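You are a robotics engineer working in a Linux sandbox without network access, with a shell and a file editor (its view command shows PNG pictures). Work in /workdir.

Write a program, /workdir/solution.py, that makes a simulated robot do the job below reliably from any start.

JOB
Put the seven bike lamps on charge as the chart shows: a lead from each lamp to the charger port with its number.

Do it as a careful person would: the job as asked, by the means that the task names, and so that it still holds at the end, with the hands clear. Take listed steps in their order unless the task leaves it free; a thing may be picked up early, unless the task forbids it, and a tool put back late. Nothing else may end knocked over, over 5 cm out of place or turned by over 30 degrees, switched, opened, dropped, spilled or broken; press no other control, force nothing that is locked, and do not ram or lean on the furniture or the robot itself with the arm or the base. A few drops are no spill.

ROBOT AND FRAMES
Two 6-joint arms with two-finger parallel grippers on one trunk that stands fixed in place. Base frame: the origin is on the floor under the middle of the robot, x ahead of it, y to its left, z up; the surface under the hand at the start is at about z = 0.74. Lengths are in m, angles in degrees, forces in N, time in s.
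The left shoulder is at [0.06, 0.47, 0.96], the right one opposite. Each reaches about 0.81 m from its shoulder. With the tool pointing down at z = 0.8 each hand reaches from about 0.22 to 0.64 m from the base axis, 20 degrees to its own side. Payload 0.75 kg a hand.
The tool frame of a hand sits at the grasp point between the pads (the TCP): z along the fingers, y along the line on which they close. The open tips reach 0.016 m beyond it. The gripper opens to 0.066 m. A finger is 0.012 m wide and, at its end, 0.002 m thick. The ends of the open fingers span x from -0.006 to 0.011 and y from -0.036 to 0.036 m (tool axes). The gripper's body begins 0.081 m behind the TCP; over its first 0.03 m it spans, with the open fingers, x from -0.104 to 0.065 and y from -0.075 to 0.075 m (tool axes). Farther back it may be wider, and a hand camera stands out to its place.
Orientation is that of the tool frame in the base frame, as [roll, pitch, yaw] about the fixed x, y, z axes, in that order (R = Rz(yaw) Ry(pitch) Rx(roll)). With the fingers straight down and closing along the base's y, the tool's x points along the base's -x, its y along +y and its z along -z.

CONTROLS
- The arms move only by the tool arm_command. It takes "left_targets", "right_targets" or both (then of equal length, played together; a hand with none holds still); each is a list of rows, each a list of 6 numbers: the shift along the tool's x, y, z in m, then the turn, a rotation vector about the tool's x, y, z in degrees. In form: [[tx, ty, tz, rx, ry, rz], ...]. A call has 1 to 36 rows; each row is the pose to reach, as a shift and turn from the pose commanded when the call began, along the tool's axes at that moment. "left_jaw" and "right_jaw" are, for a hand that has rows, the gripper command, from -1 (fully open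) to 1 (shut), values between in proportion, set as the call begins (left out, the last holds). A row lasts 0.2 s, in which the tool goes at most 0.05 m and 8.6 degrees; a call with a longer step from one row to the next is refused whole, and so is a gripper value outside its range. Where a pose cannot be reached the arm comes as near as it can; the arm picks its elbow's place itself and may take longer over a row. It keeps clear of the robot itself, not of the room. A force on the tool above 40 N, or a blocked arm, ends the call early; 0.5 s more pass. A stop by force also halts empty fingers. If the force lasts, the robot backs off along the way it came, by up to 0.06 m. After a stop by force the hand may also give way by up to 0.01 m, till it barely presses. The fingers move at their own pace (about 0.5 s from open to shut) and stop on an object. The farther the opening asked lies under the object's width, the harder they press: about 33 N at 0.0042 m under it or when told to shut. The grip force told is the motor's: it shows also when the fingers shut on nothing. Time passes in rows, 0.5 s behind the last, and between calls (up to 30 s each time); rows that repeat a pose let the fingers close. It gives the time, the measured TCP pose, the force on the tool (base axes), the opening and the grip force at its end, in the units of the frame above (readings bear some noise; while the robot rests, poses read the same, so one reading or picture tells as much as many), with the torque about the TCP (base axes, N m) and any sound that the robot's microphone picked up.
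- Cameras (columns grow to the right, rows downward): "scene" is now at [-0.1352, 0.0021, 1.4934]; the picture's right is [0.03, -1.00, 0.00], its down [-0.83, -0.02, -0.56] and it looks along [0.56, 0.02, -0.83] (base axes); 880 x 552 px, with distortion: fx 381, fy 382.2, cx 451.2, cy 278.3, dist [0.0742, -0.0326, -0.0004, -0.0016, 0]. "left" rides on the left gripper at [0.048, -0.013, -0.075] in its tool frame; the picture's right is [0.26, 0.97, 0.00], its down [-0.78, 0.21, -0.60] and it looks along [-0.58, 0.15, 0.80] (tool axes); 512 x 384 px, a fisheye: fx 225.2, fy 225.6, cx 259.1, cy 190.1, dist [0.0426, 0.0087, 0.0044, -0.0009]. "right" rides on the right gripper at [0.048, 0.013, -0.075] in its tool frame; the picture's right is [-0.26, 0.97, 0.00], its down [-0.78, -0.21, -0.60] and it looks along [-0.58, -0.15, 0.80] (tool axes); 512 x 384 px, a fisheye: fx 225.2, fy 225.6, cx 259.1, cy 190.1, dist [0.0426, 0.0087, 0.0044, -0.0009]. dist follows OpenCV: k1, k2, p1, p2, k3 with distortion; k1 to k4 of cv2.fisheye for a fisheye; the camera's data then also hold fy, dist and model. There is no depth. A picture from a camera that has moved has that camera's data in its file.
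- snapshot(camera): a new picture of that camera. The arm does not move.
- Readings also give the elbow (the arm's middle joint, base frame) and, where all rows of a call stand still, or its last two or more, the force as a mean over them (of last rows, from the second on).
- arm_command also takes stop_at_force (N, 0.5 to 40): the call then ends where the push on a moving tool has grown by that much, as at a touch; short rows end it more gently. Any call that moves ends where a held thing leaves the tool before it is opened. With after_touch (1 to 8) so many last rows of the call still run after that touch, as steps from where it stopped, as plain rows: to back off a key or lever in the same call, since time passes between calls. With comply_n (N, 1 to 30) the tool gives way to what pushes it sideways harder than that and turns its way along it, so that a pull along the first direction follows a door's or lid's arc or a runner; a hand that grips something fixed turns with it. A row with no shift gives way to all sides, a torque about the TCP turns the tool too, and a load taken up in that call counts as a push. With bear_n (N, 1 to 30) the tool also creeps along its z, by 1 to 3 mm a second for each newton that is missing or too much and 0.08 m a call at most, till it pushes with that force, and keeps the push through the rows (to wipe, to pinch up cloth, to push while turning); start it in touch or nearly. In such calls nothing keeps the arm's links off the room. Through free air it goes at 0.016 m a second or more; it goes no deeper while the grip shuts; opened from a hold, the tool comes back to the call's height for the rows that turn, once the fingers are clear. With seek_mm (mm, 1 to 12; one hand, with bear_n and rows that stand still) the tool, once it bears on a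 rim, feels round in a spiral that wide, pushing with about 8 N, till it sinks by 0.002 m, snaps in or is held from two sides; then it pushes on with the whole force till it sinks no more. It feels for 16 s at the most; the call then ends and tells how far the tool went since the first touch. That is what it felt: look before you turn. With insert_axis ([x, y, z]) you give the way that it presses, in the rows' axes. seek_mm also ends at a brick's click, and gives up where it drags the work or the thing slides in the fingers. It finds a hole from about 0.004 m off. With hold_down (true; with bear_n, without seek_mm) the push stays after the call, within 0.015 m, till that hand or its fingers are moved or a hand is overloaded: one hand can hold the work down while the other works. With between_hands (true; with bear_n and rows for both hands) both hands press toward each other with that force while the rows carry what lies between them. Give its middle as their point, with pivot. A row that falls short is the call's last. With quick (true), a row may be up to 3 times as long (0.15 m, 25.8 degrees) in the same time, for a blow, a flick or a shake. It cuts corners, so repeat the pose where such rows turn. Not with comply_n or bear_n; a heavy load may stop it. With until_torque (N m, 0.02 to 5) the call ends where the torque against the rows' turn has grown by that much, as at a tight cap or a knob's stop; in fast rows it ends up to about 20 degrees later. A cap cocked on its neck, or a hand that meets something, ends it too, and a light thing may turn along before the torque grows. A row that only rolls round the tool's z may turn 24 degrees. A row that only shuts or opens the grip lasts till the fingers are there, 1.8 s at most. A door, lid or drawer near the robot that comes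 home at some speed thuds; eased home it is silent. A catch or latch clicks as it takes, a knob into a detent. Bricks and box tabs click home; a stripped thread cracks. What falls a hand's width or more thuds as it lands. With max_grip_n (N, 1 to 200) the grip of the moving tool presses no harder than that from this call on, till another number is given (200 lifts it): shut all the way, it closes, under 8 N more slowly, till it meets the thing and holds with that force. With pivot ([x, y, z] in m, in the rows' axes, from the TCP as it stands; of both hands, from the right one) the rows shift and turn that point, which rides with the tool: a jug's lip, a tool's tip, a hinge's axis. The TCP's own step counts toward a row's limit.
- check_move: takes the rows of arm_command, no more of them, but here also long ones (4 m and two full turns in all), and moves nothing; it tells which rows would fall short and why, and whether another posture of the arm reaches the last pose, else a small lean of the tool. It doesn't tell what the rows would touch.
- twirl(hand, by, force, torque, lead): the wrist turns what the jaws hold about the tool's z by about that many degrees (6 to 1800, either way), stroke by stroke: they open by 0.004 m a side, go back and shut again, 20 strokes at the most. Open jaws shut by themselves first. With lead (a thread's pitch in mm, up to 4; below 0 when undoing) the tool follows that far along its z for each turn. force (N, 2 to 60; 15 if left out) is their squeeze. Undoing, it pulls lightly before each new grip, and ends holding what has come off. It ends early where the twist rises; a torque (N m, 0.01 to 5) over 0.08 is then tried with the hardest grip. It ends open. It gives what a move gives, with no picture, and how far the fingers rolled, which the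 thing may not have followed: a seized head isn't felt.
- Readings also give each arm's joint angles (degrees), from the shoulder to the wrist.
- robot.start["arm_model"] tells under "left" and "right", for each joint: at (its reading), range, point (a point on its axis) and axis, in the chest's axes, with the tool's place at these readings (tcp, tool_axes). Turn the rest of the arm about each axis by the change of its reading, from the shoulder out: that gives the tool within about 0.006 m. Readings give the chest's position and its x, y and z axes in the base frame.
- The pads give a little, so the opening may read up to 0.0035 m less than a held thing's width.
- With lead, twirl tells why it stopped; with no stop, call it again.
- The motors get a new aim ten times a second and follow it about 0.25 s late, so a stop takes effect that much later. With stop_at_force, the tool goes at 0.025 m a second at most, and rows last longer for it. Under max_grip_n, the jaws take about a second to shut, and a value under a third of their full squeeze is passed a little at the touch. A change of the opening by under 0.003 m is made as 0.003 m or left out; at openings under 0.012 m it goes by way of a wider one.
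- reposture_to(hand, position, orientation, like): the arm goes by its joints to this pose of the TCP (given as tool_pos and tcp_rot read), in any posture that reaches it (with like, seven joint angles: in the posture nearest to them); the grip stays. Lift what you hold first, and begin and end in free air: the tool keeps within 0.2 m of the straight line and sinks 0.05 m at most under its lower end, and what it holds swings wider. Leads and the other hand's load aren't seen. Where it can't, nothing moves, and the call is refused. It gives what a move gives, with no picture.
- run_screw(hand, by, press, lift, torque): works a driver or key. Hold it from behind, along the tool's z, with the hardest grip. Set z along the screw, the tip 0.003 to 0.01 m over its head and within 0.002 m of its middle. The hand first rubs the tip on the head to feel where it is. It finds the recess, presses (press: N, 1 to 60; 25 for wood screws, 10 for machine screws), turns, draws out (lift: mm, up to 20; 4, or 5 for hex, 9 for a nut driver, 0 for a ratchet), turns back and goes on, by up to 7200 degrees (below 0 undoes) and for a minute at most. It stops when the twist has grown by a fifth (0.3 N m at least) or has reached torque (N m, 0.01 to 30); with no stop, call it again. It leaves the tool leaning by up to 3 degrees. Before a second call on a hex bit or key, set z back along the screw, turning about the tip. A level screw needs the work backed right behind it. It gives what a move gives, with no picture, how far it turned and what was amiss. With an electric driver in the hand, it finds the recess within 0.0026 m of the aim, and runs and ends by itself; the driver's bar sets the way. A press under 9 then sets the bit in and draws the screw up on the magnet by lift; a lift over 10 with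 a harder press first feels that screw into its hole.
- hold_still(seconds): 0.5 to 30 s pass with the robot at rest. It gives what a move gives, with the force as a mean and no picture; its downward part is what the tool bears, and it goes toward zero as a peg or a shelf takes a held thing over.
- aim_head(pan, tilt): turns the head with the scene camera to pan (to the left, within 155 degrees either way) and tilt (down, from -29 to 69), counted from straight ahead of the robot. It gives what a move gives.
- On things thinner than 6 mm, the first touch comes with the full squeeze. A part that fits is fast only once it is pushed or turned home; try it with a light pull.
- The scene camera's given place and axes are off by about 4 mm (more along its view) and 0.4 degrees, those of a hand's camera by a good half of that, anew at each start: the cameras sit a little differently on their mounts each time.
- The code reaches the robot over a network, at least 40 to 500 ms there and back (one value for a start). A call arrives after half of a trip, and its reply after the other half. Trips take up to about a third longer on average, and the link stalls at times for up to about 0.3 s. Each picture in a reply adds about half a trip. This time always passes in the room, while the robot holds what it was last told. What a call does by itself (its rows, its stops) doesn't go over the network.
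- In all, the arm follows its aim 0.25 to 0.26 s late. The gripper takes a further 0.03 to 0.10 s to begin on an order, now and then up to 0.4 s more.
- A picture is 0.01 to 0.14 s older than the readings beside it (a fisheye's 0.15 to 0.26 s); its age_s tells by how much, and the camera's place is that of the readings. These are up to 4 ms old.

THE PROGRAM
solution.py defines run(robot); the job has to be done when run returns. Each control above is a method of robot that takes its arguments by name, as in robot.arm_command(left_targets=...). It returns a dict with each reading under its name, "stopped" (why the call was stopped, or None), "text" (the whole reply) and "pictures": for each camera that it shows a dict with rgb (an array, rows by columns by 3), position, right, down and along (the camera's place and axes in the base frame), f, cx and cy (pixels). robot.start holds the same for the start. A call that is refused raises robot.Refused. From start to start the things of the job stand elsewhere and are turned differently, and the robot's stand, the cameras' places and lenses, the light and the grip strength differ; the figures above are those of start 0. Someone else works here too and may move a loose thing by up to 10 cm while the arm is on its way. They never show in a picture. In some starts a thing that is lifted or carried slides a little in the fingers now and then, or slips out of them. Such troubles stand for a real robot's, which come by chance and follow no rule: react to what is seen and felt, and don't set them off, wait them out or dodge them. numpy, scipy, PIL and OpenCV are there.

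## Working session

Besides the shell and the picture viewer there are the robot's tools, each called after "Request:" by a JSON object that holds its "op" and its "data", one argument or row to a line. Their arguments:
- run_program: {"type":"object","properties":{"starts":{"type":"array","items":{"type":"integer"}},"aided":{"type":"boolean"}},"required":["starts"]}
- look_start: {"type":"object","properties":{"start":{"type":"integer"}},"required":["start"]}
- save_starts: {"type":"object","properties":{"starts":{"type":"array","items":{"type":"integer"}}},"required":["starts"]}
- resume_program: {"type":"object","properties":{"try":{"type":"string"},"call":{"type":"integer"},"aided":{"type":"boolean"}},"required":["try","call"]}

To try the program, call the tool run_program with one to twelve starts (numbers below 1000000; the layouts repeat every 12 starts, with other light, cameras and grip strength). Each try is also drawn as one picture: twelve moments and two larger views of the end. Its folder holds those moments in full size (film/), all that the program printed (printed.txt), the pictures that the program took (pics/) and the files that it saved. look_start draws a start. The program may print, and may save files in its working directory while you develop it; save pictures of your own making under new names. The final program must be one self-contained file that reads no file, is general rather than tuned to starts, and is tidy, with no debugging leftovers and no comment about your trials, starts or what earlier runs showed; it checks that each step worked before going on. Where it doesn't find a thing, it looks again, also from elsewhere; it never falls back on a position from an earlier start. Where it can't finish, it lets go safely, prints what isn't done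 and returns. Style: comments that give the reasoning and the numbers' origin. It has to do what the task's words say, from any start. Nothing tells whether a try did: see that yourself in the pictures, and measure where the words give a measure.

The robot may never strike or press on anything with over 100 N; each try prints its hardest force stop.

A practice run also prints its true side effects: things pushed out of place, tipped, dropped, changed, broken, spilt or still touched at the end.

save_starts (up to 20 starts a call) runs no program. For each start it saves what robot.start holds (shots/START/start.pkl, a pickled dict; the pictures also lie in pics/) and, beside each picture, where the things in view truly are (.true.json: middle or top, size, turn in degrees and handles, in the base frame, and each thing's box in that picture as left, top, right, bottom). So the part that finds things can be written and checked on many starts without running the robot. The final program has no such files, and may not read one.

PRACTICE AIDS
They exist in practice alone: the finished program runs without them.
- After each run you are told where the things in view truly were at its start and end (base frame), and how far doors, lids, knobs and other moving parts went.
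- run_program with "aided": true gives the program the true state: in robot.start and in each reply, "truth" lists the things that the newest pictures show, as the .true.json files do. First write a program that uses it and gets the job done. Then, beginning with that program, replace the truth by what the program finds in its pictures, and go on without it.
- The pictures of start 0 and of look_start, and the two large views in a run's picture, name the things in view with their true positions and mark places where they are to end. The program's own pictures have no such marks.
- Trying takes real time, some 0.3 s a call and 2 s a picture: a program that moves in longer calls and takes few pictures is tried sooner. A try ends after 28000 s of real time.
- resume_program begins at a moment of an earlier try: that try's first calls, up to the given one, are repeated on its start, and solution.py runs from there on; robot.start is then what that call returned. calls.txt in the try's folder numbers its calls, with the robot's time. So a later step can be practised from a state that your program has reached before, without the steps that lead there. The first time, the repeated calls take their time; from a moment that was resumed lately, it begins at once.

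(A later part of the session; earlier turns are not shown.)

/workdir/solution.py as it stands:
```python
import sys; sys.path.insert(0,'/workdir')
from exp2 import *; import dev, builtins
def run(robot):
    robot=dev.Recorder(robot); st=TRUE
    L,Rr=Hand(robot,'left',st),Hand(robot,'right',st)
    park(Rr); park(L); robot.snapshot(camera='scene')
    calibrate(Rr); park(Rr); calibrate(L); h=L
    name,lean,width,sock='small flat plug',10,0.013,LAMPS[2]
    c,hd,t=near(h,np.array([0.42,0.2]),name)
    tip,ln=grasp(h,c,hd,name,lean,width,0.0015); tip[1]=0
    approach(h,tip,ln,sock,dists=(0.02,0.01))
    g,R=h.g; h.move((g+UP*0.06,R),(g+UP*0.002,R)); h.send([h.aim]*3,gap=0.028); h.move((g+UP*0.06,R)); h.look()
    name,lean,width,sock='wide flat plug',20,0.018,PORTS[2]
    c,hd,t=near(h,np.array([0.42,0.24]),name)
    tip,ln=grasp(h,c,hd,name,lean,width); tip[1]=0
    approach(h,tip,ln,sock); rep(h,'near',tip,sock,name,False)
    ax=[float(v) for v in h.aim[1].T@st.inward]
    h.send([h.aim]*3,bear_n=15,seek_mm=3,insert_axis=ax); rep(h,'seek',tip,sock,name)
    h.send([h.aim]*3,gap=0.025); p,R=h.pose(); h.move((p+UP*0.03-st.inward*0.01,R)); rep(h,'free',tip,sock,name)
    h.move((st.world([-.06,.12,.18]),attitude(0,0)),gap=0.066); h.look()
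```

Request:
{"op": "run_program", "data": {
  "starts": [24,25,26,27,28,29,30,31],
  "aided": true
}}

```text
start 24: the program ran to its end; ended at 89 s after 63 calls; force stops 0; side effects: none; picture: runs/010_start24/film.png
truly, at the start (base frame, m): black charging lead middle [0.313, 0.258, 0.743]; wide flat plug middle [0.4, 0.34, 0.745], turned -54.0 degrees; round plug middle [0.423, 0.305, 0.746], turned -57.0 degrees; black charging lead middle [0.298, 0.153, 0.744]; wide flat plug middle [0.422, 0.128, 0.745], turned -103.0 degrees; round plug middle [0.392, 0.097, 0.746], turned -106.0 degrees; black charging lead middle [0.294, 0.06, 0.742]; wide flat plug middle [0.41, 0.033, 0.745], turned -113.0 degrees; round plug middle [0.394, -0.005, 0.746], turned -113.0 degrees; black charging lead middle [0.377, -0.213, 0.742]; wide flat plug middle [0.476, -0.162, 0.745], turned -59.0 degrees; round plug middle [0.498, -0.198, 0.746], turned -59.0 degrees; white charging lead middle [0.307, 0.195, 0.743]; wide flat plug middle [0.417, 0.219, 0.745], turned -88.0 degrees; small flat plug middle [0.43, 0.183, 0.744], turned -93.0 degrees; white charging lead middle [0.289, -0.092, 0.742]
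truly, at the end (base frame, m): black charging lead middle [0.347, 0.223, 0.743]; wide flat plug middle [0.4, 0.337, 0.745], turned -39.0 degrees; round plug middle [0.425, 0.304, 0.746], turned -34.0 degrees; black charging lead middle [0.295, 0.134, 0.743]; wide flat plug middle [0.421, 0.126, 0.745], turned -94.0 degrees; round plug middle [0.395, 0.093, 0.746], turned -95.0 degrees; black charging lead middle [0.294, 0.06, 0.742]; wide flat plug middle [0.41, 0.033, 0.745], turned -113.0 degrees; round plug middle [0.394, -0.005, 0.746], turned -113.0 degrees; black charging lead middle [0.377, -0.213, 0.742]; wide flat plug middle [0.476, -0.162, 0.745], turned -59.0 degrees; round plug middle [0.498, -0.198, 0.746], turned -59.0 degrees; white charging lead middle [0.384, 0.11, 0.751]; wide flat plug middle [0.506, 0.042, 0.771], turned -90.0 degrees; small flat plug middle [0.443, 0.174, 0.744], turned -43.0 degrees; white charging lead middle [0.289, -0.092, 0.742]
cal 5 17 cal 7 14 cal 9 7 sur 11 4 sur 13 7 sur 15 7 [ 0.1  0.1 -0.2 -1.1  2.6  2.1 -4.1 -0.3  4.   0.1  0.1  0.   7.   1.  -0.4]
cal 18 18 cal 20 14 cal 22 9 sur 24 8 sur 26 11 sur 28 13 [-1.6  0.4 -0.3  5.6 -0.3  3.5  0.4 -1.   0.8 -0.1 -0.1  0.  -1.9 -5.   0. ]
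hover 30 [ 2.  -1.   1.9] [4, 8, 10, 18]
down 31 [ 1.  -2.  -0.2] [-3.   2.3  1.3]
shut 33 [ 2.8 -1.8  0.3] 0.0119 [0.431, 0.181, 0.745] -93.0 90 [2, 3, 10, 16, 17]
tip [-15.2  -0.2  16.3] [-98.3  -0.1  18.4]
lift 35 [-0.8  1.4 48.4] [0.427, 0.185, 0.793] -92.0 89
appr 37 [-0.  -1.9  2.7] [-0.3  0.1  0. ] [0, 1, 9, 14, 15]
appr 39 [-1.2 -1.5  0. ] [-0.1 -0.1 -0.3] [0, 1, 9, 14]
hover 45 [-1.2  0.4  2.5] [3, 9, 16]
down 46 [ 0.2 -0.7 -0.3] [-8.9  4.   9.3]
shut 48 [3.  0.9 0. ] 0.0167 [0.449, 0.229, 0.745] -91.0 90 [1, 2, 8, 9, 14, 15]
tip [-15.2   0.4  19.6] [-93.8   1.4  34.6]
lift 50 [-1.1 -1.3 50. ] [0.445, 0.227, 0.795] -91.0 90
appr 52 [ 2.1  2.6 -3.5] [0.2 0.1 0.4] [6, 7, 8, 9, 16, 20]
appr 53 [-0.4 -0.3 -1.4] [0.3 0.3 0. ] [6, 7, 8, 9, 16, 20]
appr 54 [ 0.4 -0.8 -0.8] [ 0.  -0.1  0. ] [6, 7, 8, 9, 16, 20]
appr 56 [-0.5 -0.6  0.4] [-0.1 -0.3 -0. ] [4, 5, 6, 8, 9, 19, 20]
near 56 t 71.9 [-3.5 -0.6  0.4] [-5.5  5.9  0.4] [0.495, 0.042, 0.771] -89.0 90 None []
seek 58 t 83.0 [ 8.2 -0.9 -1. ] [-4.7  6.  -3.8] [0.506, 0.042, 0.771] -90.0 86 stopped in row 3 (left hand): it sank and bears again, or is held from two sides; the commanded pose is now the measured one ['the left tool went since the first touch: [0.0087, 0.0004, -0.0005]', 'heard: snap']
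free 61 t 86.3 [-2.1 -0.5 27.3] [ 6.6 -7.1 -2.7] [0.506, 0.042, 0.771] -90.0 87 None []

start 25: the program ran to its end; ended at 84 s after 63 calls; force stops 0; side effects: none; picture: runs/010_start25/film.png
truly, at the start (base frame, m): black charging lead middle [0.311, 0.365, 0.743]; wide flat plug middle [0.446, 0.357, 0.745], turned -96.0 degrees; round plug middle [0.399, 0.323, 0.746], turned -90.0 degrees; black charging lead middle [0.344, 0.08, 0.742]; wide flat plug middle [0.43, 0.162, 0.745], turned -57.0 degrees; round plug middle [0.453, 0.127, 0.746], turned -57.0 degrees; black charging lead middle [0.293, -0.023, 0.743]; wide flat plug middle [0.403, 0.039, 0.745], turned -66.0 degrees; round plug middle [0.398, 0.003, 0.746], turned -62.0 degrees; black charging lead middle [0.343, -0.2, 0.742]; wide flat plug middle [0.437, -0.132, 0.745], turned -58.0 degrees; round plug middle [0.46, -0.168, 0.746], turned -58.0 degrees; white charging lead middle [0.358, 0.284, 0.742]; wide flat plug middle [0.474, 0.262, 0.745], turned -108.0 degrees; small flat plug middle [0.459, 0.224, 0.744], turned -114.0 degrees; white charging lead middle [0.328, -0.073, 0.742]
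truly, at the end (base frame, m): black charging lead middle [0.312, 0.365, 0.742]; wide flat plug middle [0.446, 0.357, 0.745], turned -96.0 degrees; round plug middle [0.402, 0.321, 0.746], turned -90.0 degrees; black charging lead middle [0.351, 0.072, 0.742]; wide flat plug middle [0.432, 0.161, 0.745], turned -43.0 degrees; round plug middle [0.453, 0.127, 0.746], turned -57.0 degrees; black charging lead middle [0.293, -0.023, 0.743]; wide flat plug middle [0.403, 0.039, 0.745], turned -66.0 degrees; round plug middle [0.398, 0.003, 0.746], turned -62.0 degrees; black charging lead middle [0.343, -0.2, 0.742]; wide flat plug middle [0.437, -0.132, 0.745], turned -58.0 degrees; round plug middle [0.46, -0.168, 0.746], turned -58.0 degrees; white charging lead middle [0.391, 0.105, 0.749]; wide flat plug middle [0.505, 0.042, 0.771], turned -91.0 degrees; small flat plug middle [0.46, 0.212, 0.744], turned -41.0 degrees; white charging lead middle [0.328, -0.073, 0.742]
cal 5 16 cal 7 13 cal 9 7 sur 11 2 sur 13 4 sur 15 9 [-2.  -0.2 -0.   4.6  2.5 -2.7 -2.   1.2  2.3 -0.  -0.2 -0.   6.  -1.3 -0.2]
cal 18 19 cal 20 13 cal 22 8 sur 24 6 sur 26 8 sur 28 13 [ 0.6 -0.  -0.3 -1.8  0.6  3.1 -3.2  2.5  1.3 -0.   0.1  0.   0.4  1.8 -0.3]
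hover 30 [-0.1 -0.9  2.2] [7, 10]
down 31 [ 1.9 -0.6  0. ] [-6.7  3.5  6.4]
shut 33 [ 1.6 -3.1  0.1] 0.0118 [0.459, 0.221, 0.745] -114.0 90 [4, 5, 6, 10, 18]
tip [-15.6  -0.5  16. ] [-98.4   0.2  17.6]
lift 35 [ 3.   1.2 46.5] [0.46, 0.226, 0.791] -114.0 90
appr 37 [-0.6 -1.5  1.5] [-0.1  0.2  0.1] [0, 1, 9, 14]
appr 39 [-1.7 -0.5 -0.1] [0.2 0.2 0. ] [0, 1, 9, 14]
hover 45 [-2.   0.1  0.8] [8, 9]
down 46 [ 1.  -0.1  0.3] [-6.9  3.   7.4]
shut 48 [3.5 1.5 0.4] 0.0169 [0.476, 0.264, 0.745] -108.0 90 [2, 3, 9, 15, 16]
tip [-14.7   0.   19.7] [-94.    1.5  34.2]
lift 50 [ 2.4 -1.1 50.5] [0.475, 0.262, 0.796] -108.0 90
appr 52 [2.2 3.3 0.4] [ 0.7 -0.1  0.5] [6, 7, 8, 9, 16, 20]
appr 53 [-1.9  0.6 -0.7] [ 0.2 -0.2  0.1] [6, 7, 8, 9, 16, 20]
appr 54 [ 0.3  0.4 -2. ] [ 0.2  0.2 -0.1] [6, 7, 8, 9, 16, 20]
appr 56 [-0.2 -0.9 -0.7] [ 0.   0.1 -0.2] [6, 8, 9, 20]
near 56 t 66.7 [-3.2 -0.9 -0.7] [-5.1  6.3  1.4] [0.495, 0.041, 0.769] -89.0 90 None []
seek 58 t 78.8 [ 8.1 -0.1 -0.8] [-4.4  6.2 -3.9] [0.505, 0.042, 0.771] -91.0 87 stopped in row 3 (left hand): it sank and bears again, or is held from two sides; the commanded pose is now the measured one ['the left tool went since the first touch: [0.009, 0.0014, 0.0005]', 'heard: snap']
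free 61 t 81.9 [-5.6 -1.  28.5] [ 4.3 -4.3 -2.8] [0.505, 0.042, 0.771] -91.0 88 None []

start 26: the program ran to its end; ended at 78 s after 63 calls; force stops 0; side effects: none; picture: runs/010_start26/film.png
truly, at the start (base frame, m): black charging lead middle [0.346, 0.333, 0.742]; wide flat plug middle [0.454, 0.383, 0.745], turned -75.0 degrees; round plug middle [0.464, 0.343, 0.746], turned -75.0 degrees; black charging lead middle [0.333, 0.117, 0.742]; wide flat plug middle [0.451, 0.129, 0.745], turned -94.0 degrees; round plug middle [0.448, 0.087, 0.746], turned -94.0 degrees; black charging lead middle [0.329, -0.007, 0.742]; wide flat plug middle [0.436, 0.046, 0.745], turned -74.0 degrees; round plug middle [0.447, 0.005, 0.746], turned -74.0 degrees; black charging lead middle [0.353, -0.225, 0.743]; wide flat plug middle [0.446, -0.151, 0.745], turned -61.0 degrees; round plug middle [0.467, -0.187, 0.746], turned -61.0 degrees; white charging lead middle [0.317, 0.247, 0.742]; wide flat plug middle [0.435, 0.239, 0.745], turned -104.0 degrees; small flat plug middle [0.424, 0.198, 0.744], turned -104.0 degrees; white charging lead middle [0.353, -0.089, 0.742]
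truly, at the end (base frame, m): black charging lead middle [0.346, 0.333, 0.742]; wide flat plug middle [0.454, 0.383, 0.745], turned -75.0 degrees; round plug middle [0.464, 0.343, 0.746], turned -75.0 degrees; black charging lead middle [0.345, 0.059, 0.742]; wide flat plug middle [0.452, 0.125, 0.745], turned -62.0 degrees; round plug middle [0.453, 0.086, 0.746], turned -69.0 degrees; black charging lead middle [0.329, -0.007, 0.742]; wide flat plug middle [0.436, 0.046, 0.745], turned -74.0 degrees; round plug middle [0.447, 0.005, 0.746], turned -74.0 degrees; black charging lead middle [0.353, -0.225, 0.743]; wide flat plug middle [0.446, -0.151, 0.745], turned -61.0 degrees; round plug middle [0.467, -0.187, 0.746], turned -61.0 degrees; white charging lead middle [0.372, 0.098, 0.745]; wide flat plug middle [0.48, 0.032, 0.747], turned -122.0 degrees; small flat plug middle [0.439, 0.19, 0.744], turned -30.0 degrees; white charging lead middle [0.353, -0.089, 0.742]
cal 5 17 cal 7 14 cal 9 8 sur 11 1 sur 13 7 sur 15 11 [-1.4 -0.2  0.4  3.4  0.8  0.9 -3.   3.5  3.2  0.1 -0.   0.   3.7 -0.8  0. ]
cal 18 18 cal 20 14 cal 22 9 sur 24 4 sur 26 7 sur 28 11 [ 0.7 -0.1  0.1 -2.1  0.2  2.8  0.1  3.8 -0.1 -0.1 -0.1  0.   0.4  1.8 -0.1]
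hover 30 [2.7 0.4 3.4] [6, 10]
down 31 [ 0.2  0.2 -0.1] [-5.6  3.2  7.5]
shut 33 [3.5 2.2 0.1] 0.0118 [0.426, 0.2, 0.745] -103.0 90 [3, 4, 5, 7, 10, 17, 18]
tip [-15.5  -0.4  16.3] [-98.3   0.4  18.6]
lift 35 [-1.2  0.9 47.7] [0.422, 0.199, 0.792] -103.0 90
appr 37 [-0.8 -1.   0.6] [-0.3 -0.2 -0. ] [0, 1, 9, 14]
appr 39 [-0.5 -1.   0.3] [-0.3 -0.2 -0.1] [0, 1, 9, 14]
hover 45 [3.8 0.3 2.1] [9, 10]
down 46 [2.3 0.1 0. ] [-4.5  1.9  6.2]
shut 48 [ 3.3 -2.1  0.3] 0.0168 [0.441, 0.239, 0.745] -111.0 90 [4, 5, 6, 7, 18]
tip [-14.5   0.2  19.7] [-93.6   0.3  35.1]
lift 50 [ 1.3  0.2 51. ] [0.439, 0.241, 0.796] -111.0 90
appr 52 [-0.5  4.2 -2.7] [0.4 0.3 0.1] [6, 7, 8, 9, 16, 20]
appr 53 [-1.6  0.9 -2.8] [ 0.4  0.4 -0.2] [6, 7, 8, 9, 16, 20]
appr 54 [-0.2  0.6 -0.8] [ 0.4  0.4 -0.1] [6, 7, 8, 9, 16, 20]
appr 56 [ 0.9 -1.3 -0.5] [-0.1 -0.1 -0.1] [4, 5, 6, 8, 9, 10, 20]
near 56 t 62.5 [-2.1 -1.3 -0.5] [-3.   4.3  0.6] [0.496, 0.041, 0.77] -90.0 90 None []
seek 58 t 72.4 [ -0.6 -14.4  -7.3] [-3.1 -4.8  1.3] [0.497, 0.03, 0.763] -92.0 91 None ['the left tool went since the first touch: [0.0001, -0.0064, -0.0049]']
free 61 t 75.2 [10.8  1.5  6.5] [-1.4 -3.2 -5.6] [0.48, 0.032, 0.747] -122.0 80 None []

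start 27: the program ran to its end; ended at 84 s after 63 calls; force stops 0; side effects: none; picture: runs/010_start27/film.png
truly, at the start (base frame, m): black charging lead middle [0.377, 0.302, 0.742]; wide flat plug middle [0.493, 0.325, 0.745], turned -89.0 degrees; round plug middle [0.495, 0.283, 0.746], turned -89.0 degrees; black charging lead middle [0.281, 0.108, 0.742]; wide flat plug middle [0.391, 0.152, 0.745], turned -78.0 degrees; round plug middle [0.4, 0.111, 0.746], turned -78.0 degrees; black charging lead middle [0.333, 0.013, 0.742]; wide flat plug middle [0.448, 0.044, 0.745], turned -85.0 degrees; round plug middle [0.452, 0.002, 0.746], turned -85.0 degrees; black charging lead middle [0.308, -0.205, 0.742]; wide flat plug middle [0.406, -0.137, 0.745], turned -65.0 degrees; round plug middle [0.423, -0.175, 0.746], turned -65.0 degrees; white charging lead middle [0.272, 0.184, 0.742]; wide flat plug middle [0.374, 0.245, 0.745], turned -69.0 degrees; small flat plug middle [0.388, 0.205, 0.744], turned -69.0 degrees; white charging lead middle [0.335, -0.083, 0.742]
truly, at the end (base frame, m): black charging lead middle [0.377, 0.302, 0.742]; wide flat plug middle [0.493, 0.325, 0.745], turned -89.0 degrees; round plug middle [0.495, 0.283, 0.746], turned -89.0 degrees; black charging lead middle [0.289, 0.085, 0.742]; wide flat plug middle [0.393, 0.15, 0.745], turned -61.0 degrees; round plug middle [0.401, 0.11, 0.746], turned -69.0 degrees; black charging lead middle [0.333, 0.013, 0.742]; wide flat plug middle [0.448, 0.044, 0.745], turned -85.0 degrees; round plug middle [0.452, 0.002, 0.746], turned -85.0 degrees; black charging lead middle [0.308, -0.205, 0.742]; wide flat plug middle [0.406, -0.137, 0.745],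 turned -65.0 degrees; round plug middle [0.423, -0.175, 0.746], turned -65.0 degrees; white charging lead middle [0.367, 0.079, 0.748]; wide flat plug middle [0.491, 0.043, 0.747], turned -104.0 degrees; small flat plug middle [0.399, 0.201, 0.745], turned -27.0 degrees; white charging lead middle [0.335, -0.083, 0.742]
cal 5 18 cal 7 15 cal 9 8 sur 11 4 sur 13 5 sur 15 9 [-0.  -0.   0.3 -0.3 -0.8  0.7 -1.1 -1.4  1.9  0.3 -0.1 -0.  -1.1  1.3  0.2]
cal 18 18 cal 20 14 cal 22 11 sur 24 9 sur 26 11 sur 28 14 [ 0.9  0.3 -0.5 -2.4  2.5 -0.4 -0.2 -0.4 -0.9  0.   0.  -0.   5.9  1.7 -0.4]
hover 30 [ 1.8 -0.7  0.3] [1, 8, 9, 15]
down 31 [ 0.1 -1.6 -0.4] [-4.5  3.2  5.7]
shut 33 [ 1.  -0.9 -0.1] 0.0118 [0.389, 0.204, 0.745] -69.0 90 [0, 1, 8, 9, 14]
tip [-17.2   0.   16. ] [-98.5   0.4  17.2]
lift 35 [ 0.3 -0.2 49.1] [0.388, 0.205, 0.793] -69.0 91
appr 37 [-2.4 -0.9  0.4] [-0.2  0.3  0.2] [0, 1, 9, 14, 15]
appr 39 [-0.8 -0.7  0. ] [-0.2  0.2  0.2] [0, 1, 9, 14]
hover 45 [3.1 1.  0.5] [0, 7, 8]
down 46 [ 1.  -2.   0.2] [-4.7  3.   8.4]
shut 48 [ 2.4 -2.6  1. ] 0.017 [0.381, 0.249, 0.745] -64.0 91 [7, 8]
tip [-16.2  -0.3  21. ] [-93.7  -0.9  35. ]
lift 50 [ 0.1 -0.9 50.4] [0.378, 0.251, 0.795] -64.0 91
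appr 52 [ 0.5  2.9 -1.9] [0.4 0.1 0.5] [6, 7, 8, 9, 16, 20]
appr 53 [-0.1  0.5 -1.2] [0.4 0.  0. ] [6, 7, 8, 9, 16, 20]
appr 54 [-0.   0.1 -0.9] [ 0.1  0.1 -0.1] [6, 7, 8, 9, 16, 20]
appr 56 [-0.3 -1.5  0.5] [ 0.1 -0.  -0.1] [4, 5, 6, 8, 9, 16, 19, 20]
near 56 t 60.8 [-3.3 -1.5  0.5] [-5.1  5.7  0.5] [0.494, 0.041, 0.771] -91.0 91 None []
seek 58 t 78.7 [ 0.3 -6.4 -1.4] [-17.1   6.2   0.6] [0.498, 0.037, 0.77] -93.0 92 None ['the left tool went since the first touch: [0.0009, 0.0021, 0.0022]']
free 61 t 81.5 [12.   1.5 17.3] [-4.1 -5.6 -7.8] [0.491, 0.043, 0.747] -104.0 80 None []

start 28: the program ran to its end; ended at 95 s after 63 calls; force stops 0; side effects: none; picture: runs/010_start28/film.png
truly, at the start (base frame, m): black charging lead middle [0.302, 0.287, 0.743]; wide flat plug middle [0.4, 0.354, 0.745], turned -66.0 degrees; round plug middle [0.417, 0.316, 0.746], turned -69.0 degrees; black charging lead middle [0.29, 0.187, 0.744]; wide flat plug middle [0.397, 0.135, 0.745], turned -124.0 degrees; round plug middle [0.373, 0.101, 0.746], turned -125.0 degrees; black charging lead middle [0.351, 0.035, 0.742]; wide flat plug middle [0.469, 0.056, 0.745], turned -90.0 degrees; round plug middle [0.469, 0.014, 0.746], turned -90.0 degrees; black charging lead middle [0.36, -0.164, 0.744]; wide flat plug middle [0.475, -0.129, 0.745], turned -81.0 degrees; round plug middle [0.478, -0.171, 0.746], turned -81.0 degrees; white charging lead middle [0.286, 0.236, 0.745]; wide flat plug middle [0.398, 0.264, 0.745], turned -86.0 degrees; small flat plug middle [0.405, 0.224, 0.744], turned -90.0 degrees; white charging lead middle [0.297, -0.104, 0.742]
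truly, at the end (base frame, m): black charging lead middle [0.366, 0.223, 0.745]; wide flat plug middle [0.401, 0.345, 0.745], turned -23.0 degrees; round plug middle [0.427, 0.313, 0.746], turned -25.0 degrees; black charging lead middle [0.351, 0.121, 0.746]; wide flat plug middle [0.468, 0.076, 0.745], turned -94.0 degrees; round plug middle [0.434, 0.067, 0.746], turned -107.0 degrees; black charging lead middle [0.352, 0.035, 0.742]; wide flat plug middle [0.469, 0.055, 0.745], turned -89.0 degrees; round plug middle [0.469, 0.014, 0.746], turned -90.0 degrees; black charging lead middle [0.36, -0.164, 0.744]; wide flat plug middle [0.475, -0.129, 0.745], turned -81.0 degrees; round plug middle [0.478, -0.171, 0.746], turned -81.0 degrees; white charging lead middle [0.381, 0.116, 0.752]; wide flat plug middle [0.506, 0.042, 0.77], turned -91.0 degrees; small flat plug middle [0.419, 0.199, 0.744], turned -26.0 degrees; white charging lead middle [0.297, -0.104, 0.742]
cal 5 17 cal 7 13 cal 9 10 sur 11 4 sur 13 8 sur 15 12 [-0.1  0.1 -0.1 -0.4  1.2 -1.6 -3.1  2.4  4.4 -0.  -0.   0.   3.2  1.3 -0.2]
cal 18 19 cal 20 14 cal 22 9 sur 24 4 sur 26 8 sur 28 12 [ 0.5  0.  -0.1 -0.8 -0.   0.8 -0.1 -0.  -0.4 -0.1 -0.1 -0.  -1.2  0.  -0.2]
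hover 30 [0.9 2.2 2.5] [3, 9, 16, 17]
down 31 [-0.3  1.2 -0.1] [-7.1  4.3  9.8]
shut 33 [ 1.1  1.1 -0.2] 0.0119 [0.406, 0.225, 0.745] -90.0 90 [1, 2, 9, 15, 16]
tip [-17.1  -0.1  16.1] [-98.4  -0.5  17.7]
lift 35 [-1.5 -0.2 47.4] [0.404, 0.224, 0.792] -90.0 90
appr 37 [-0.9 -0.9  0.1] [ 0.1 -0.2 -0.1] [0, 1, 9, 14, 15]
appr 39 [-0.  -1.  -0.4] [-0.4 -0.1 -0.1] [0, 1, 9, 14]
hover 45 [ 0.5 -0.2 -0.8] [4, 5, 8, 9, 18]
down 46 [ 0.4  0.4 -0.1] [-8.9  5.1 13.7]
shut 48 [ 0.6 -2.5 -0.2] 0.0168 [0.404, 0.265, 0.745] -98.0 89 [1, 2, 3, 4, 9, 15, 16, 17]
tip [-16.6   0.6  19.8] [-93.8   0.5  34.5]
lift 50 [ 0.2 -0.4 49.9] [0.404, 0.267, 0.795] -98.0 89
appr 52 [ 2.9  4.6 -6.9] [ 0.6  0.2 -0.3] [6, 8, 9, 16, 20]
appr 53 [-0.9 -0.1 -1.2] [ 0.6  0.2 -0.5] [6, 8, 9, 16, 20]
appr 54 [ 1.1  0.6 -1.3] [ 0.1  0.2 -0. ] [6, 8, 9, 16, 20]
appr 56 [-1.4 -0.5 -0.2] [-0.1  0.  -0.1] [5, 6, 8, 9, 19, 20]
near 56 t 76.7 [-4.4 -0.5 -0.2] [-2.7  4.1  0.8] [0.494, 0.042, 0.77] -90.0 89 None []
seek 58 t 88.0 [ 8.1 -0.7 -0.6] [-0.3 -0.3  5.2] [0.506, 0.042, 0.77] -91.0 89 stopped in row 3 (left hand): it sank and bears again, or is held from two sides; the commanded pose is now the measured one ['the left tool went since the first touch: [0.0094, 0.0014, -0.0003]', 'heard: snap']
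free 61 t 91.7 [-3.5 -2.8 27.1] [ 5.4 -5.8 -2.3] [0.506, 0.042, 0.77] -91.0 89 None []

start 29: the program ran to its end; ended at 79 s after 63 calls; force stops 0; side effects: none; picture: runs/010_start29/film.png
truly, at the start (base frame, m): black charging lead middle [0.357, 0.381, 0.742]; wide flat plug middle [0.475, 0.394, 0.745], turned -94.0 degrees; round plug middle [0.472, 0.352, 0.746], turned -94.0 degrees; black charging lead middle [0.342, 0.078, 0.744]; wide flat plug middle [0.447, 0.146, 0.745], turned -67.0 degrees; round plug middle [0.451, 0.105, 0.746], turned -66.0 degrees; black charging lead middle [0.29, 0.008, 0.744]; wide flat plug middle [0.402, 0.048, 0.745], turned -83.0 degrees; round plug middle [0.41, 0.006, 0.746], turned -82.0 degrees; black charging lead middle [0.366, -0.165, 0.742]; wide flat plug middle [0.485, -0.157, 0.745], turned -96.0 degrees; round plug middle [0.481, -0.199, 0.746], turned -96.0 degrees; white charging lead middle [0.332, 0.187, 0.742]; wide flat plug middle [0.442, 0.233, 0.745], turned -77.0 degrees; small flat plug middle [0.45, 0.192, 0.744], turned -77.0 degrees; white charging lead middle [0.353, 0.01, 0.743]
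truly, at the end (base frame, m): black charging lead middle [0.357, 0.381, 0.742]; wide flat plug middle [0.475, 0.394, 0.745], turned -94.0 degrees; round plug middle [0.472, 0.352, 0.746], turned -94.0 degrees; black charging lead middle [0.345, 0.073, 0.744]; wide flat plug middle [0.448, 0.145, 0.745], turned -54.0 degrees; round plug middle [0.451, 0.105, 0.746], turned -66.0 degrees; black charging lead middle [0.29, 0.008, 0.744]; wide flat plug middle [0.402, 0.048, 0.745], turned -83.0 degrees; round plug middle [0.41, 0.006, 0.746], turned -82.0 degrees; black charging lead middle [0.366, -0.165, 0.742]; wide flat plug middle [0.485, -0.157, 0.745], turned -96.0 degrees; round plug middle [0.481, -0.199, 0.746], turned -96.0 degrees; white charging lead middle [0.389, 0.083, 0.75]; wide flat plug middle [0.506, 0.042, 0.771], turned -91.0 degrees; small flat plug middle [0.455, 0.188, 0.744], turned -38.0 degrees; white charging lead middle [0.353, 0.01, 0.743]
cal 5 17 cal 7 13 cal 9 8 sur 11 7 sur 13 9 sur 15 11 [ 0.1 -0.2  0.6 -0.9  0.6  3.7 -4.5 -2.7  3.1  0.1 -0.1  0.   4.   1.3 -0.1]
cal 18 19 cal 20 13 cal 22 10 sur 24 5 sur 26 8 sur 28 12 [ 0.5  0.1 -0.5 -1.6 -0.2 -0.  -1.4  2.   1.1 -0.1  0.1 -0.  -3.2  1.5 -0.4]
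hover 30 [3.4 1.5 2.4] [2, 9, 10]
down 31 [ 0.5 -1.2 -0.1] [-5.   3.2  5.7]
shut 33 [2.  0.5 0. ] 0.0119 [0.451, 0.192, 0.745] -77.0 90 [1, 14]
tip [-16.1  -0.2  16.1] [-98.4  -0.3  17.8]
lift 35 [-1.8  2.7 48.4] [0.447, 0.195, 0.793] -77.0 90
appr 37 [ 0.5 -1.9 -1.1] [-0.4 -0.1 -0.1] [0, 1, 9, 14]
appr 39 [-0.6 -2.6 -0.4] [-0.3 -0.3 -0.1] [0, 1, 9, 14]
hover 45 [ 0.4 -0.8  0.1] [4, 9]
down 46 [ 0.7 -1.4  0.3] [-8.1  2.6  7.2]
shut 48 [ 3.6 -1.2  0.2] 0.0168 [0.466, 0.233, 0.745] -102.0 90 [1, 2, 3, 7, 15, 16]
tip [-14.5  -0.6  19.7] [-93.6  -1.7  35.1]
lift 50 [ 2.9 -1.1 49.7] [0.465, 0.233, 0.794] -101.0 90
appr 52 [ 2.4  1.7 -2. ] [ 0.4 -0.5 -0.1] [2, 6, 8, 9, 16, 20]
appr 53 [-1.2 -0.4 -1.5] [ 0.4 -0.3 -0.1] [2, 6, 8, 9, 16, 20]
appr 54 [ 1.1  0.9 -0.8] [-0.1  0.3 -0.1] [2, 6, 8, 9, 16, 20]
appr 56 [ 0.1 -1.5  1.1] [-0.1  0.1  0.3] [4, 5, 6, 8, 9, 20]
near 56 t 62.6 [-2.9 -1.5  1.1] [-5.4  6.   1.2] [0.495, 0.041, 0.77] -90.0 90 None []
seek 58 t 73.2 [ 7.7 -0.3 -0.4] [-3.4  6.1 -3.8] [0.506, 0.042, 0.771] -91.0 88 stopped in row 3 (left hand): it sank and bears again, or is held from two sides; the commanded pose is now the measured one ['the left tool went since the first touch: [0.009, 0.0009, 0.0]', 'heard: snap']
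free 61 t 76.9 [-2.3 -2.3 30.5] [ 6.9 -8.  -2.3] [0.506, 0.042, 0.771] -91.0 88 None []

start 30: the program ran to its end; ended at 99 s after 63 calls; force stops 0; side effects: none; picture: runs/010_start30/film.png
truly, at the start (base frame, m): black charging lead middle [0.266, 0.343, 0.742]; wide flat plug middle [0.385, 0.35, 0.745], turned -97.0 degrees; round plug middle [0.38, 0.309, 0.746], turned -97.0 degrees; black charging lead middle [0.321, 0.159, 0.742]; wide flat plug middle [0.447, 0.163, 0.745], turned -87.0 degrees; round plug middle [0.426, 0.131, 0.746], turned -95.0 degrees; black charging lead middle [0.34, 0.08, 0.742]; wide flat plug middle [0.457, 0.056, 0.745], turned -108.0 degrees; round plug middle [0.442, 0.018, 0.746], turned -113.0 degrees; black charging lead middle [0.361, -0.157, 0.743]; wide flat plug middle [0.479, -0.162, 0.745], turned -99.0 degrees; round plug middle [0.472, -0.203, 0.746], turned -102.0 degrees; white charging lead middle [0.365, 0.288, 0.742]; wide flat plug middle [0.486, 0.301, 0.745], turned -115.0 degrees; small flat plug middle [0.467, 0.264, 0.744], turned -115.0 degrees; white charging lead middle [0.319, -0.108, 0.743]
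truly, at the end (base frame, m): black charging lead middle [0.266, 0.343, 0.742]; wide flat plug middle [0.385, 0.35, 0.745], turned -97.0 degrees; round plug middle [0.38, 0.309, 0.746], turned -97.0 degrees; black charging lead middle [0.373, 0.036, 0.745]; wide flat plug middle [0.494, 0.042, 0.745], turned -87.0 degrees; round plug middle [0.442, 0.125, 0.746], turned -39.0 degrees; black charging lead middle [0.339, 0.077, 0.742]; wide flat plug middle [0.457, 0.056, 0.745], turned -108.0 degrees; round plug middle [0.442, 0.018, 0.746], turned -113.0 degrees; black charging lead middle [0.361, -0.157, 0.743]; wide flat plug middle [0.479, -0.162, 0.745], turned -99.0 degrees; round plug middle [0.472, -0.203, 0.746], turned -102.0 degrees; white charging lead middle [0.368, 0.271, 0.742]; wide flat plug middle [0.486, 0.301, 0.745], turned -110.0 degrees; small flat plug middle [0.468, 0.265, 0.744], turned -111.0 degrees; white charging lead middle [0.319, -0.108, 0.743]
cal 5 18 cal 7 13 cal 9 7 sur 11 1 sur 13 1 sur 15 6 [ 1.4  0.2 -0.1 -4.4  0.6  2.4 -1.8  0.4 -1.   0.1 -0.1  0.   1.8  3.3 -0. ]
cal 18 19 cal 20 14 cal 22 9 sur 24 4 sur 26 6 sur 28 9 [-0.3  0.1 -0.4  0.5 -1.1  1.7 -2.5  1.  -0.   0.1 -0.1 -0.  -4.4  1.8 -0.5]
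hover 30 [-1.3 -1.5  0.1] [6, 9]
down 31 [ 0.4 -0.3  0.4] [-3.2  2.4  2.7]
shut 33 [1.  0.6 0.3] 0.0119 [0.467, 0.264, 0.745] -115.0 90 [2, 3, 4, 5, 7, 9]
tip [-16.5  -0.9  16.4] [-98.5   0.3  17.3]
lift 35 [ 0.3  1.5 50.7] [0.467, 0.265, 0.795] -115.0 90
appr 37 [ 0.3 -0.5  0.3] [-0.   0.   0.1] [0, 1, 9, 14]
appr 39 [ 0.3 -1.  -0.8] [-0.1  0.1 -0.1] [0, 1, 9, 14]
hover 45 [ 3.1 -0.2  2.3] [4, 8, 10, 18]
down 46 [ 0.4 -1.9  0.3] [-5.2  4.3  5.3]
shut 48 [ 2.4 -2.8  0.3] 0.0167 [0.449, 0.16, 0.745] -88.0 90 [3, 10, 17]
tip [-16.6  -0.5  20.5] [-93.7  -1.6  34.9]
lift 50 [-0.   0.1 48.5] [0.446, 0.163, 0.793] -88.0 90
appr 52 [0.8 1.7 2.9] [ 0.  -0.4  0.4] [2, 6, 8, 9, 16, 20]
appr 53 [-0.7 -0.3 -0.6] [-0.2 -0.2 -0.1] [2, 6, 8, 9, 16, 20]
appr 54 [-0.6 -0.5 -1.6] [ 0.3  0.1 -0. ] [2, 6, 8, 9, 16, 20]
appr 56 [-0.4 -1.4 -0.2] [ 0.3  0.  -0.1] [6, 8, 9, 16, 20]
near 56 t 74.2 [-3.4 -1.4 -0.2] [-3.4  4.3  0.7] [0.494, 0.04, 0.77] -91.0 90 None []
seek 58 t 92.6 [ 0.9 -4.1 -3.2] [-13.4   1.8  -1.6] [0.498, 0.039, 0.768] -94.0 97 None ['the left tool went since the first touch: [0.0014, 0.0032, 0.0002]']
free 61 t 95.9 [11.7 10.9 10.4] [  3.  -13.2  -8.7] [0.494, 0.042, 0.745] -87.0 89 None []

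start 31: the program ran to its end; ended at 94 s after 63 calls; force stops 0; side effects: none; picture: runs/010_start31/film.png
truly, at the start (base frame, m): black charging lead middle [0.282, 0.292, 0.742]; wide flat plug middle [0.379, 0.362, 0.745], turned -64.0 degrees; round plug middle [0.397, 0.324, 0.746], turned -64.0 degrees; black charging lead middle [0.29, 0.06, 0.742]; wide flat plug middle [0.382, 0.136, 0.745], turned -61.0 degrees; round plug middle [0.403, 0.099, 0.746], turned -61.0 degrees; black charging lead middle [0.363, 0.119, 0.744]; wide flat plug middle [0.48, 0.135, 0.745], turned -96.0 degrees; round plug middle [0.475, 0.093, 0.746], turned -96.0 degrees; black charging lead middle [0.287, -0.104, 0.744]; wide flat plug middle [0.395, -0.152, 0.746], turned -129.0 degrees; round plug middle [0.372, -0.19, 0.746], turned -123.0 degrees; white charging lead middle [0.363, 0.285, 0.744]; wide flat plug middle [0.483, 0.266, 0.745], turned -121.0 degrees; small flat plug middle [0.461, 0.23, 0.744], turned -121.0 degrees; white charging lead middle [0.354, -0.102, 0.743]
truly, at the end (base frame, m): black charging lead middle [0.282, 0.292, 0.742]; wide flat plug middle [0.379, 0.362, 0.745], turned -64.0 degrees; round plug middle [0.397, 0.324, 0.746], turned -64.0 degrees; black charging lead middle [0.29, 0.06, 0.742]; wide flat plug middle [0.382, 0.135, 0.745], turned -61.0 degrees; round plug middle [0.403, 0.099, 0.746], turned -61.0 degrees; black charging lead middle [0.364, 0.112, 0.744]; wide flat plug middle [0.48, 0.135, 0.745], turned -96.0 degrees; round plug middle [0.475, 0.093, 0.746], turned -96.0 degrees; black charging lead middle [0.287, -0.104, 0.744]; wide flat plug middle [0.395, -0.152, 0.746],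 turned -129.0 degrees; round plug middle [0.372, -0.19, 0.746], turned -123.0 degrees; white charging lead middle [0.382, 0.116, 0.761]; wide flat plug middle [0.502, 0.042, 0.771], turned -91.0 degrees; small flat plug middle [0.475, 0.204, 0.744], turned 118.0 degrees; white charging lead middle [0.354, -0.102, 0.743]
cal 5 18 cal 7 15 cal 9 7 sur 11 1 sur 13 1 sur 15 7 [ 1.8  0.5 -0.3 -5.7  1.4  3.7  0.5  0.9 -2.4  0.3 -0.2  0.   3.   4.8  0.1]
cal 18 17 cal 20 14 cal 22 10 sur 24 8 sur 26 12 sur 28 13 [-0.1  0.2 -0.4  1.2  2.6  2.   0.7  0.2  0.6 -0.1  0.   0.   6.7 -1.6 -0.4]
hover 30 [1.2 0.2 1.3] [7, 10, 11]
down 31 [ 0.3  0.1 -0. ] [-3.4  1.2  2.8]
shut 33 [ 1.  -0.3 -0.1] 0.0117 [0.461, 0.23, 0.745] -121.0 90 [3, 4, 5, 6, 10, 11, 18]
tip [-16.1  -0.1  16. ] [-98.4   0.3  17.8]
lift 35 [-1.   0.2 47.8] [0.459, 0.23, 0.793] -121.0 90
appr 37 [ 1.2 -0.4  3.3] [-0.1 -0.2  0.2] [0, 1, 9, 14, 15]
appr 39 [-0.5 -0.8  0.5] [-0.  -0.1 -0.4] [0, 1, 9, 14]
hover 45 [-1.9 -0.9  1.6] [4, 5, 9, 17]
down 46 [ 0.1  0.8 -0.1] [-7.1  3.7  8.6]
shut 48 [4.2 5.3 0.2] 0.0168 [0.486, 0.272, 0.745] -109.0 90 [0, 1, 2, 3, 9, 14, 15, 16]
tip [-15.8   0.3  19.9] [-93.9   0.2  34.4]
lift 50 [ 0.3  2.4 50.8] [0.482, 0.269, 0.796] -110.0 90
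appr 52 [ 6.3  3.6 -1.2] [ 0.6 -0.6  0.3] [5, 6, 7, 8, 9, 16, 20]
appr 53 [ 0.3 -1.3 -1.9] [ 0.3 -0.   0.1] [5, 6, 7, 8, 9, 16, 20]
appr 54 [ 1.8 -0.1  0.5] [-0.1 -0.2  0.1] [5, 6, 7, 8, 9, 16, 20]
appr 56 [-0.6 -0.7  0.3] [-0.2 -0.3  0. ] [4, 5, 6, 8, 9, 19, 20]
near 56 t 71.9 [-3.6 -0.7  0.3] [-4.6  5.9  0.5] [0.495, 0.042, 0.77] -90.0 91 None []
seek 58 t 87.7 [ 4.6 -0.8 -1.1] [-5.6  7.2 -2.8] [0.502, 0.042, 0.772] -89.0 86 stopped in row 3 (left hand): it sank and bears again, or is held from two sides; the commanded pose is now the measured one ['the left tool went since the first touch: [0.0058, -0.0003, 0.0009]']
free 61 t 90.9 [-5.3 -0.8 30. ] [ 6.5 -6.1 -1.7] [0.502, 0.042, 0.771] -91.0 87 None []
```

```bash
cd /workdir && ls && wc -l core.py exp2.py dev.py t2.py solution.py
```

```text
__pycache__
ba.py
blob.py
core.py
dev.py
exp.py
exp2.py
fitarm.py
lib.py
mont.py
pics
runs
shots
solution.py
start0
t1.py
t2.py
t3.py
t4.py
t5.py
t6.py
t7.py
t8.py
  433 core.py
   41 exp2.py
   35 dev.py
   26 t2.py
   20 solution.py
  555 total
```

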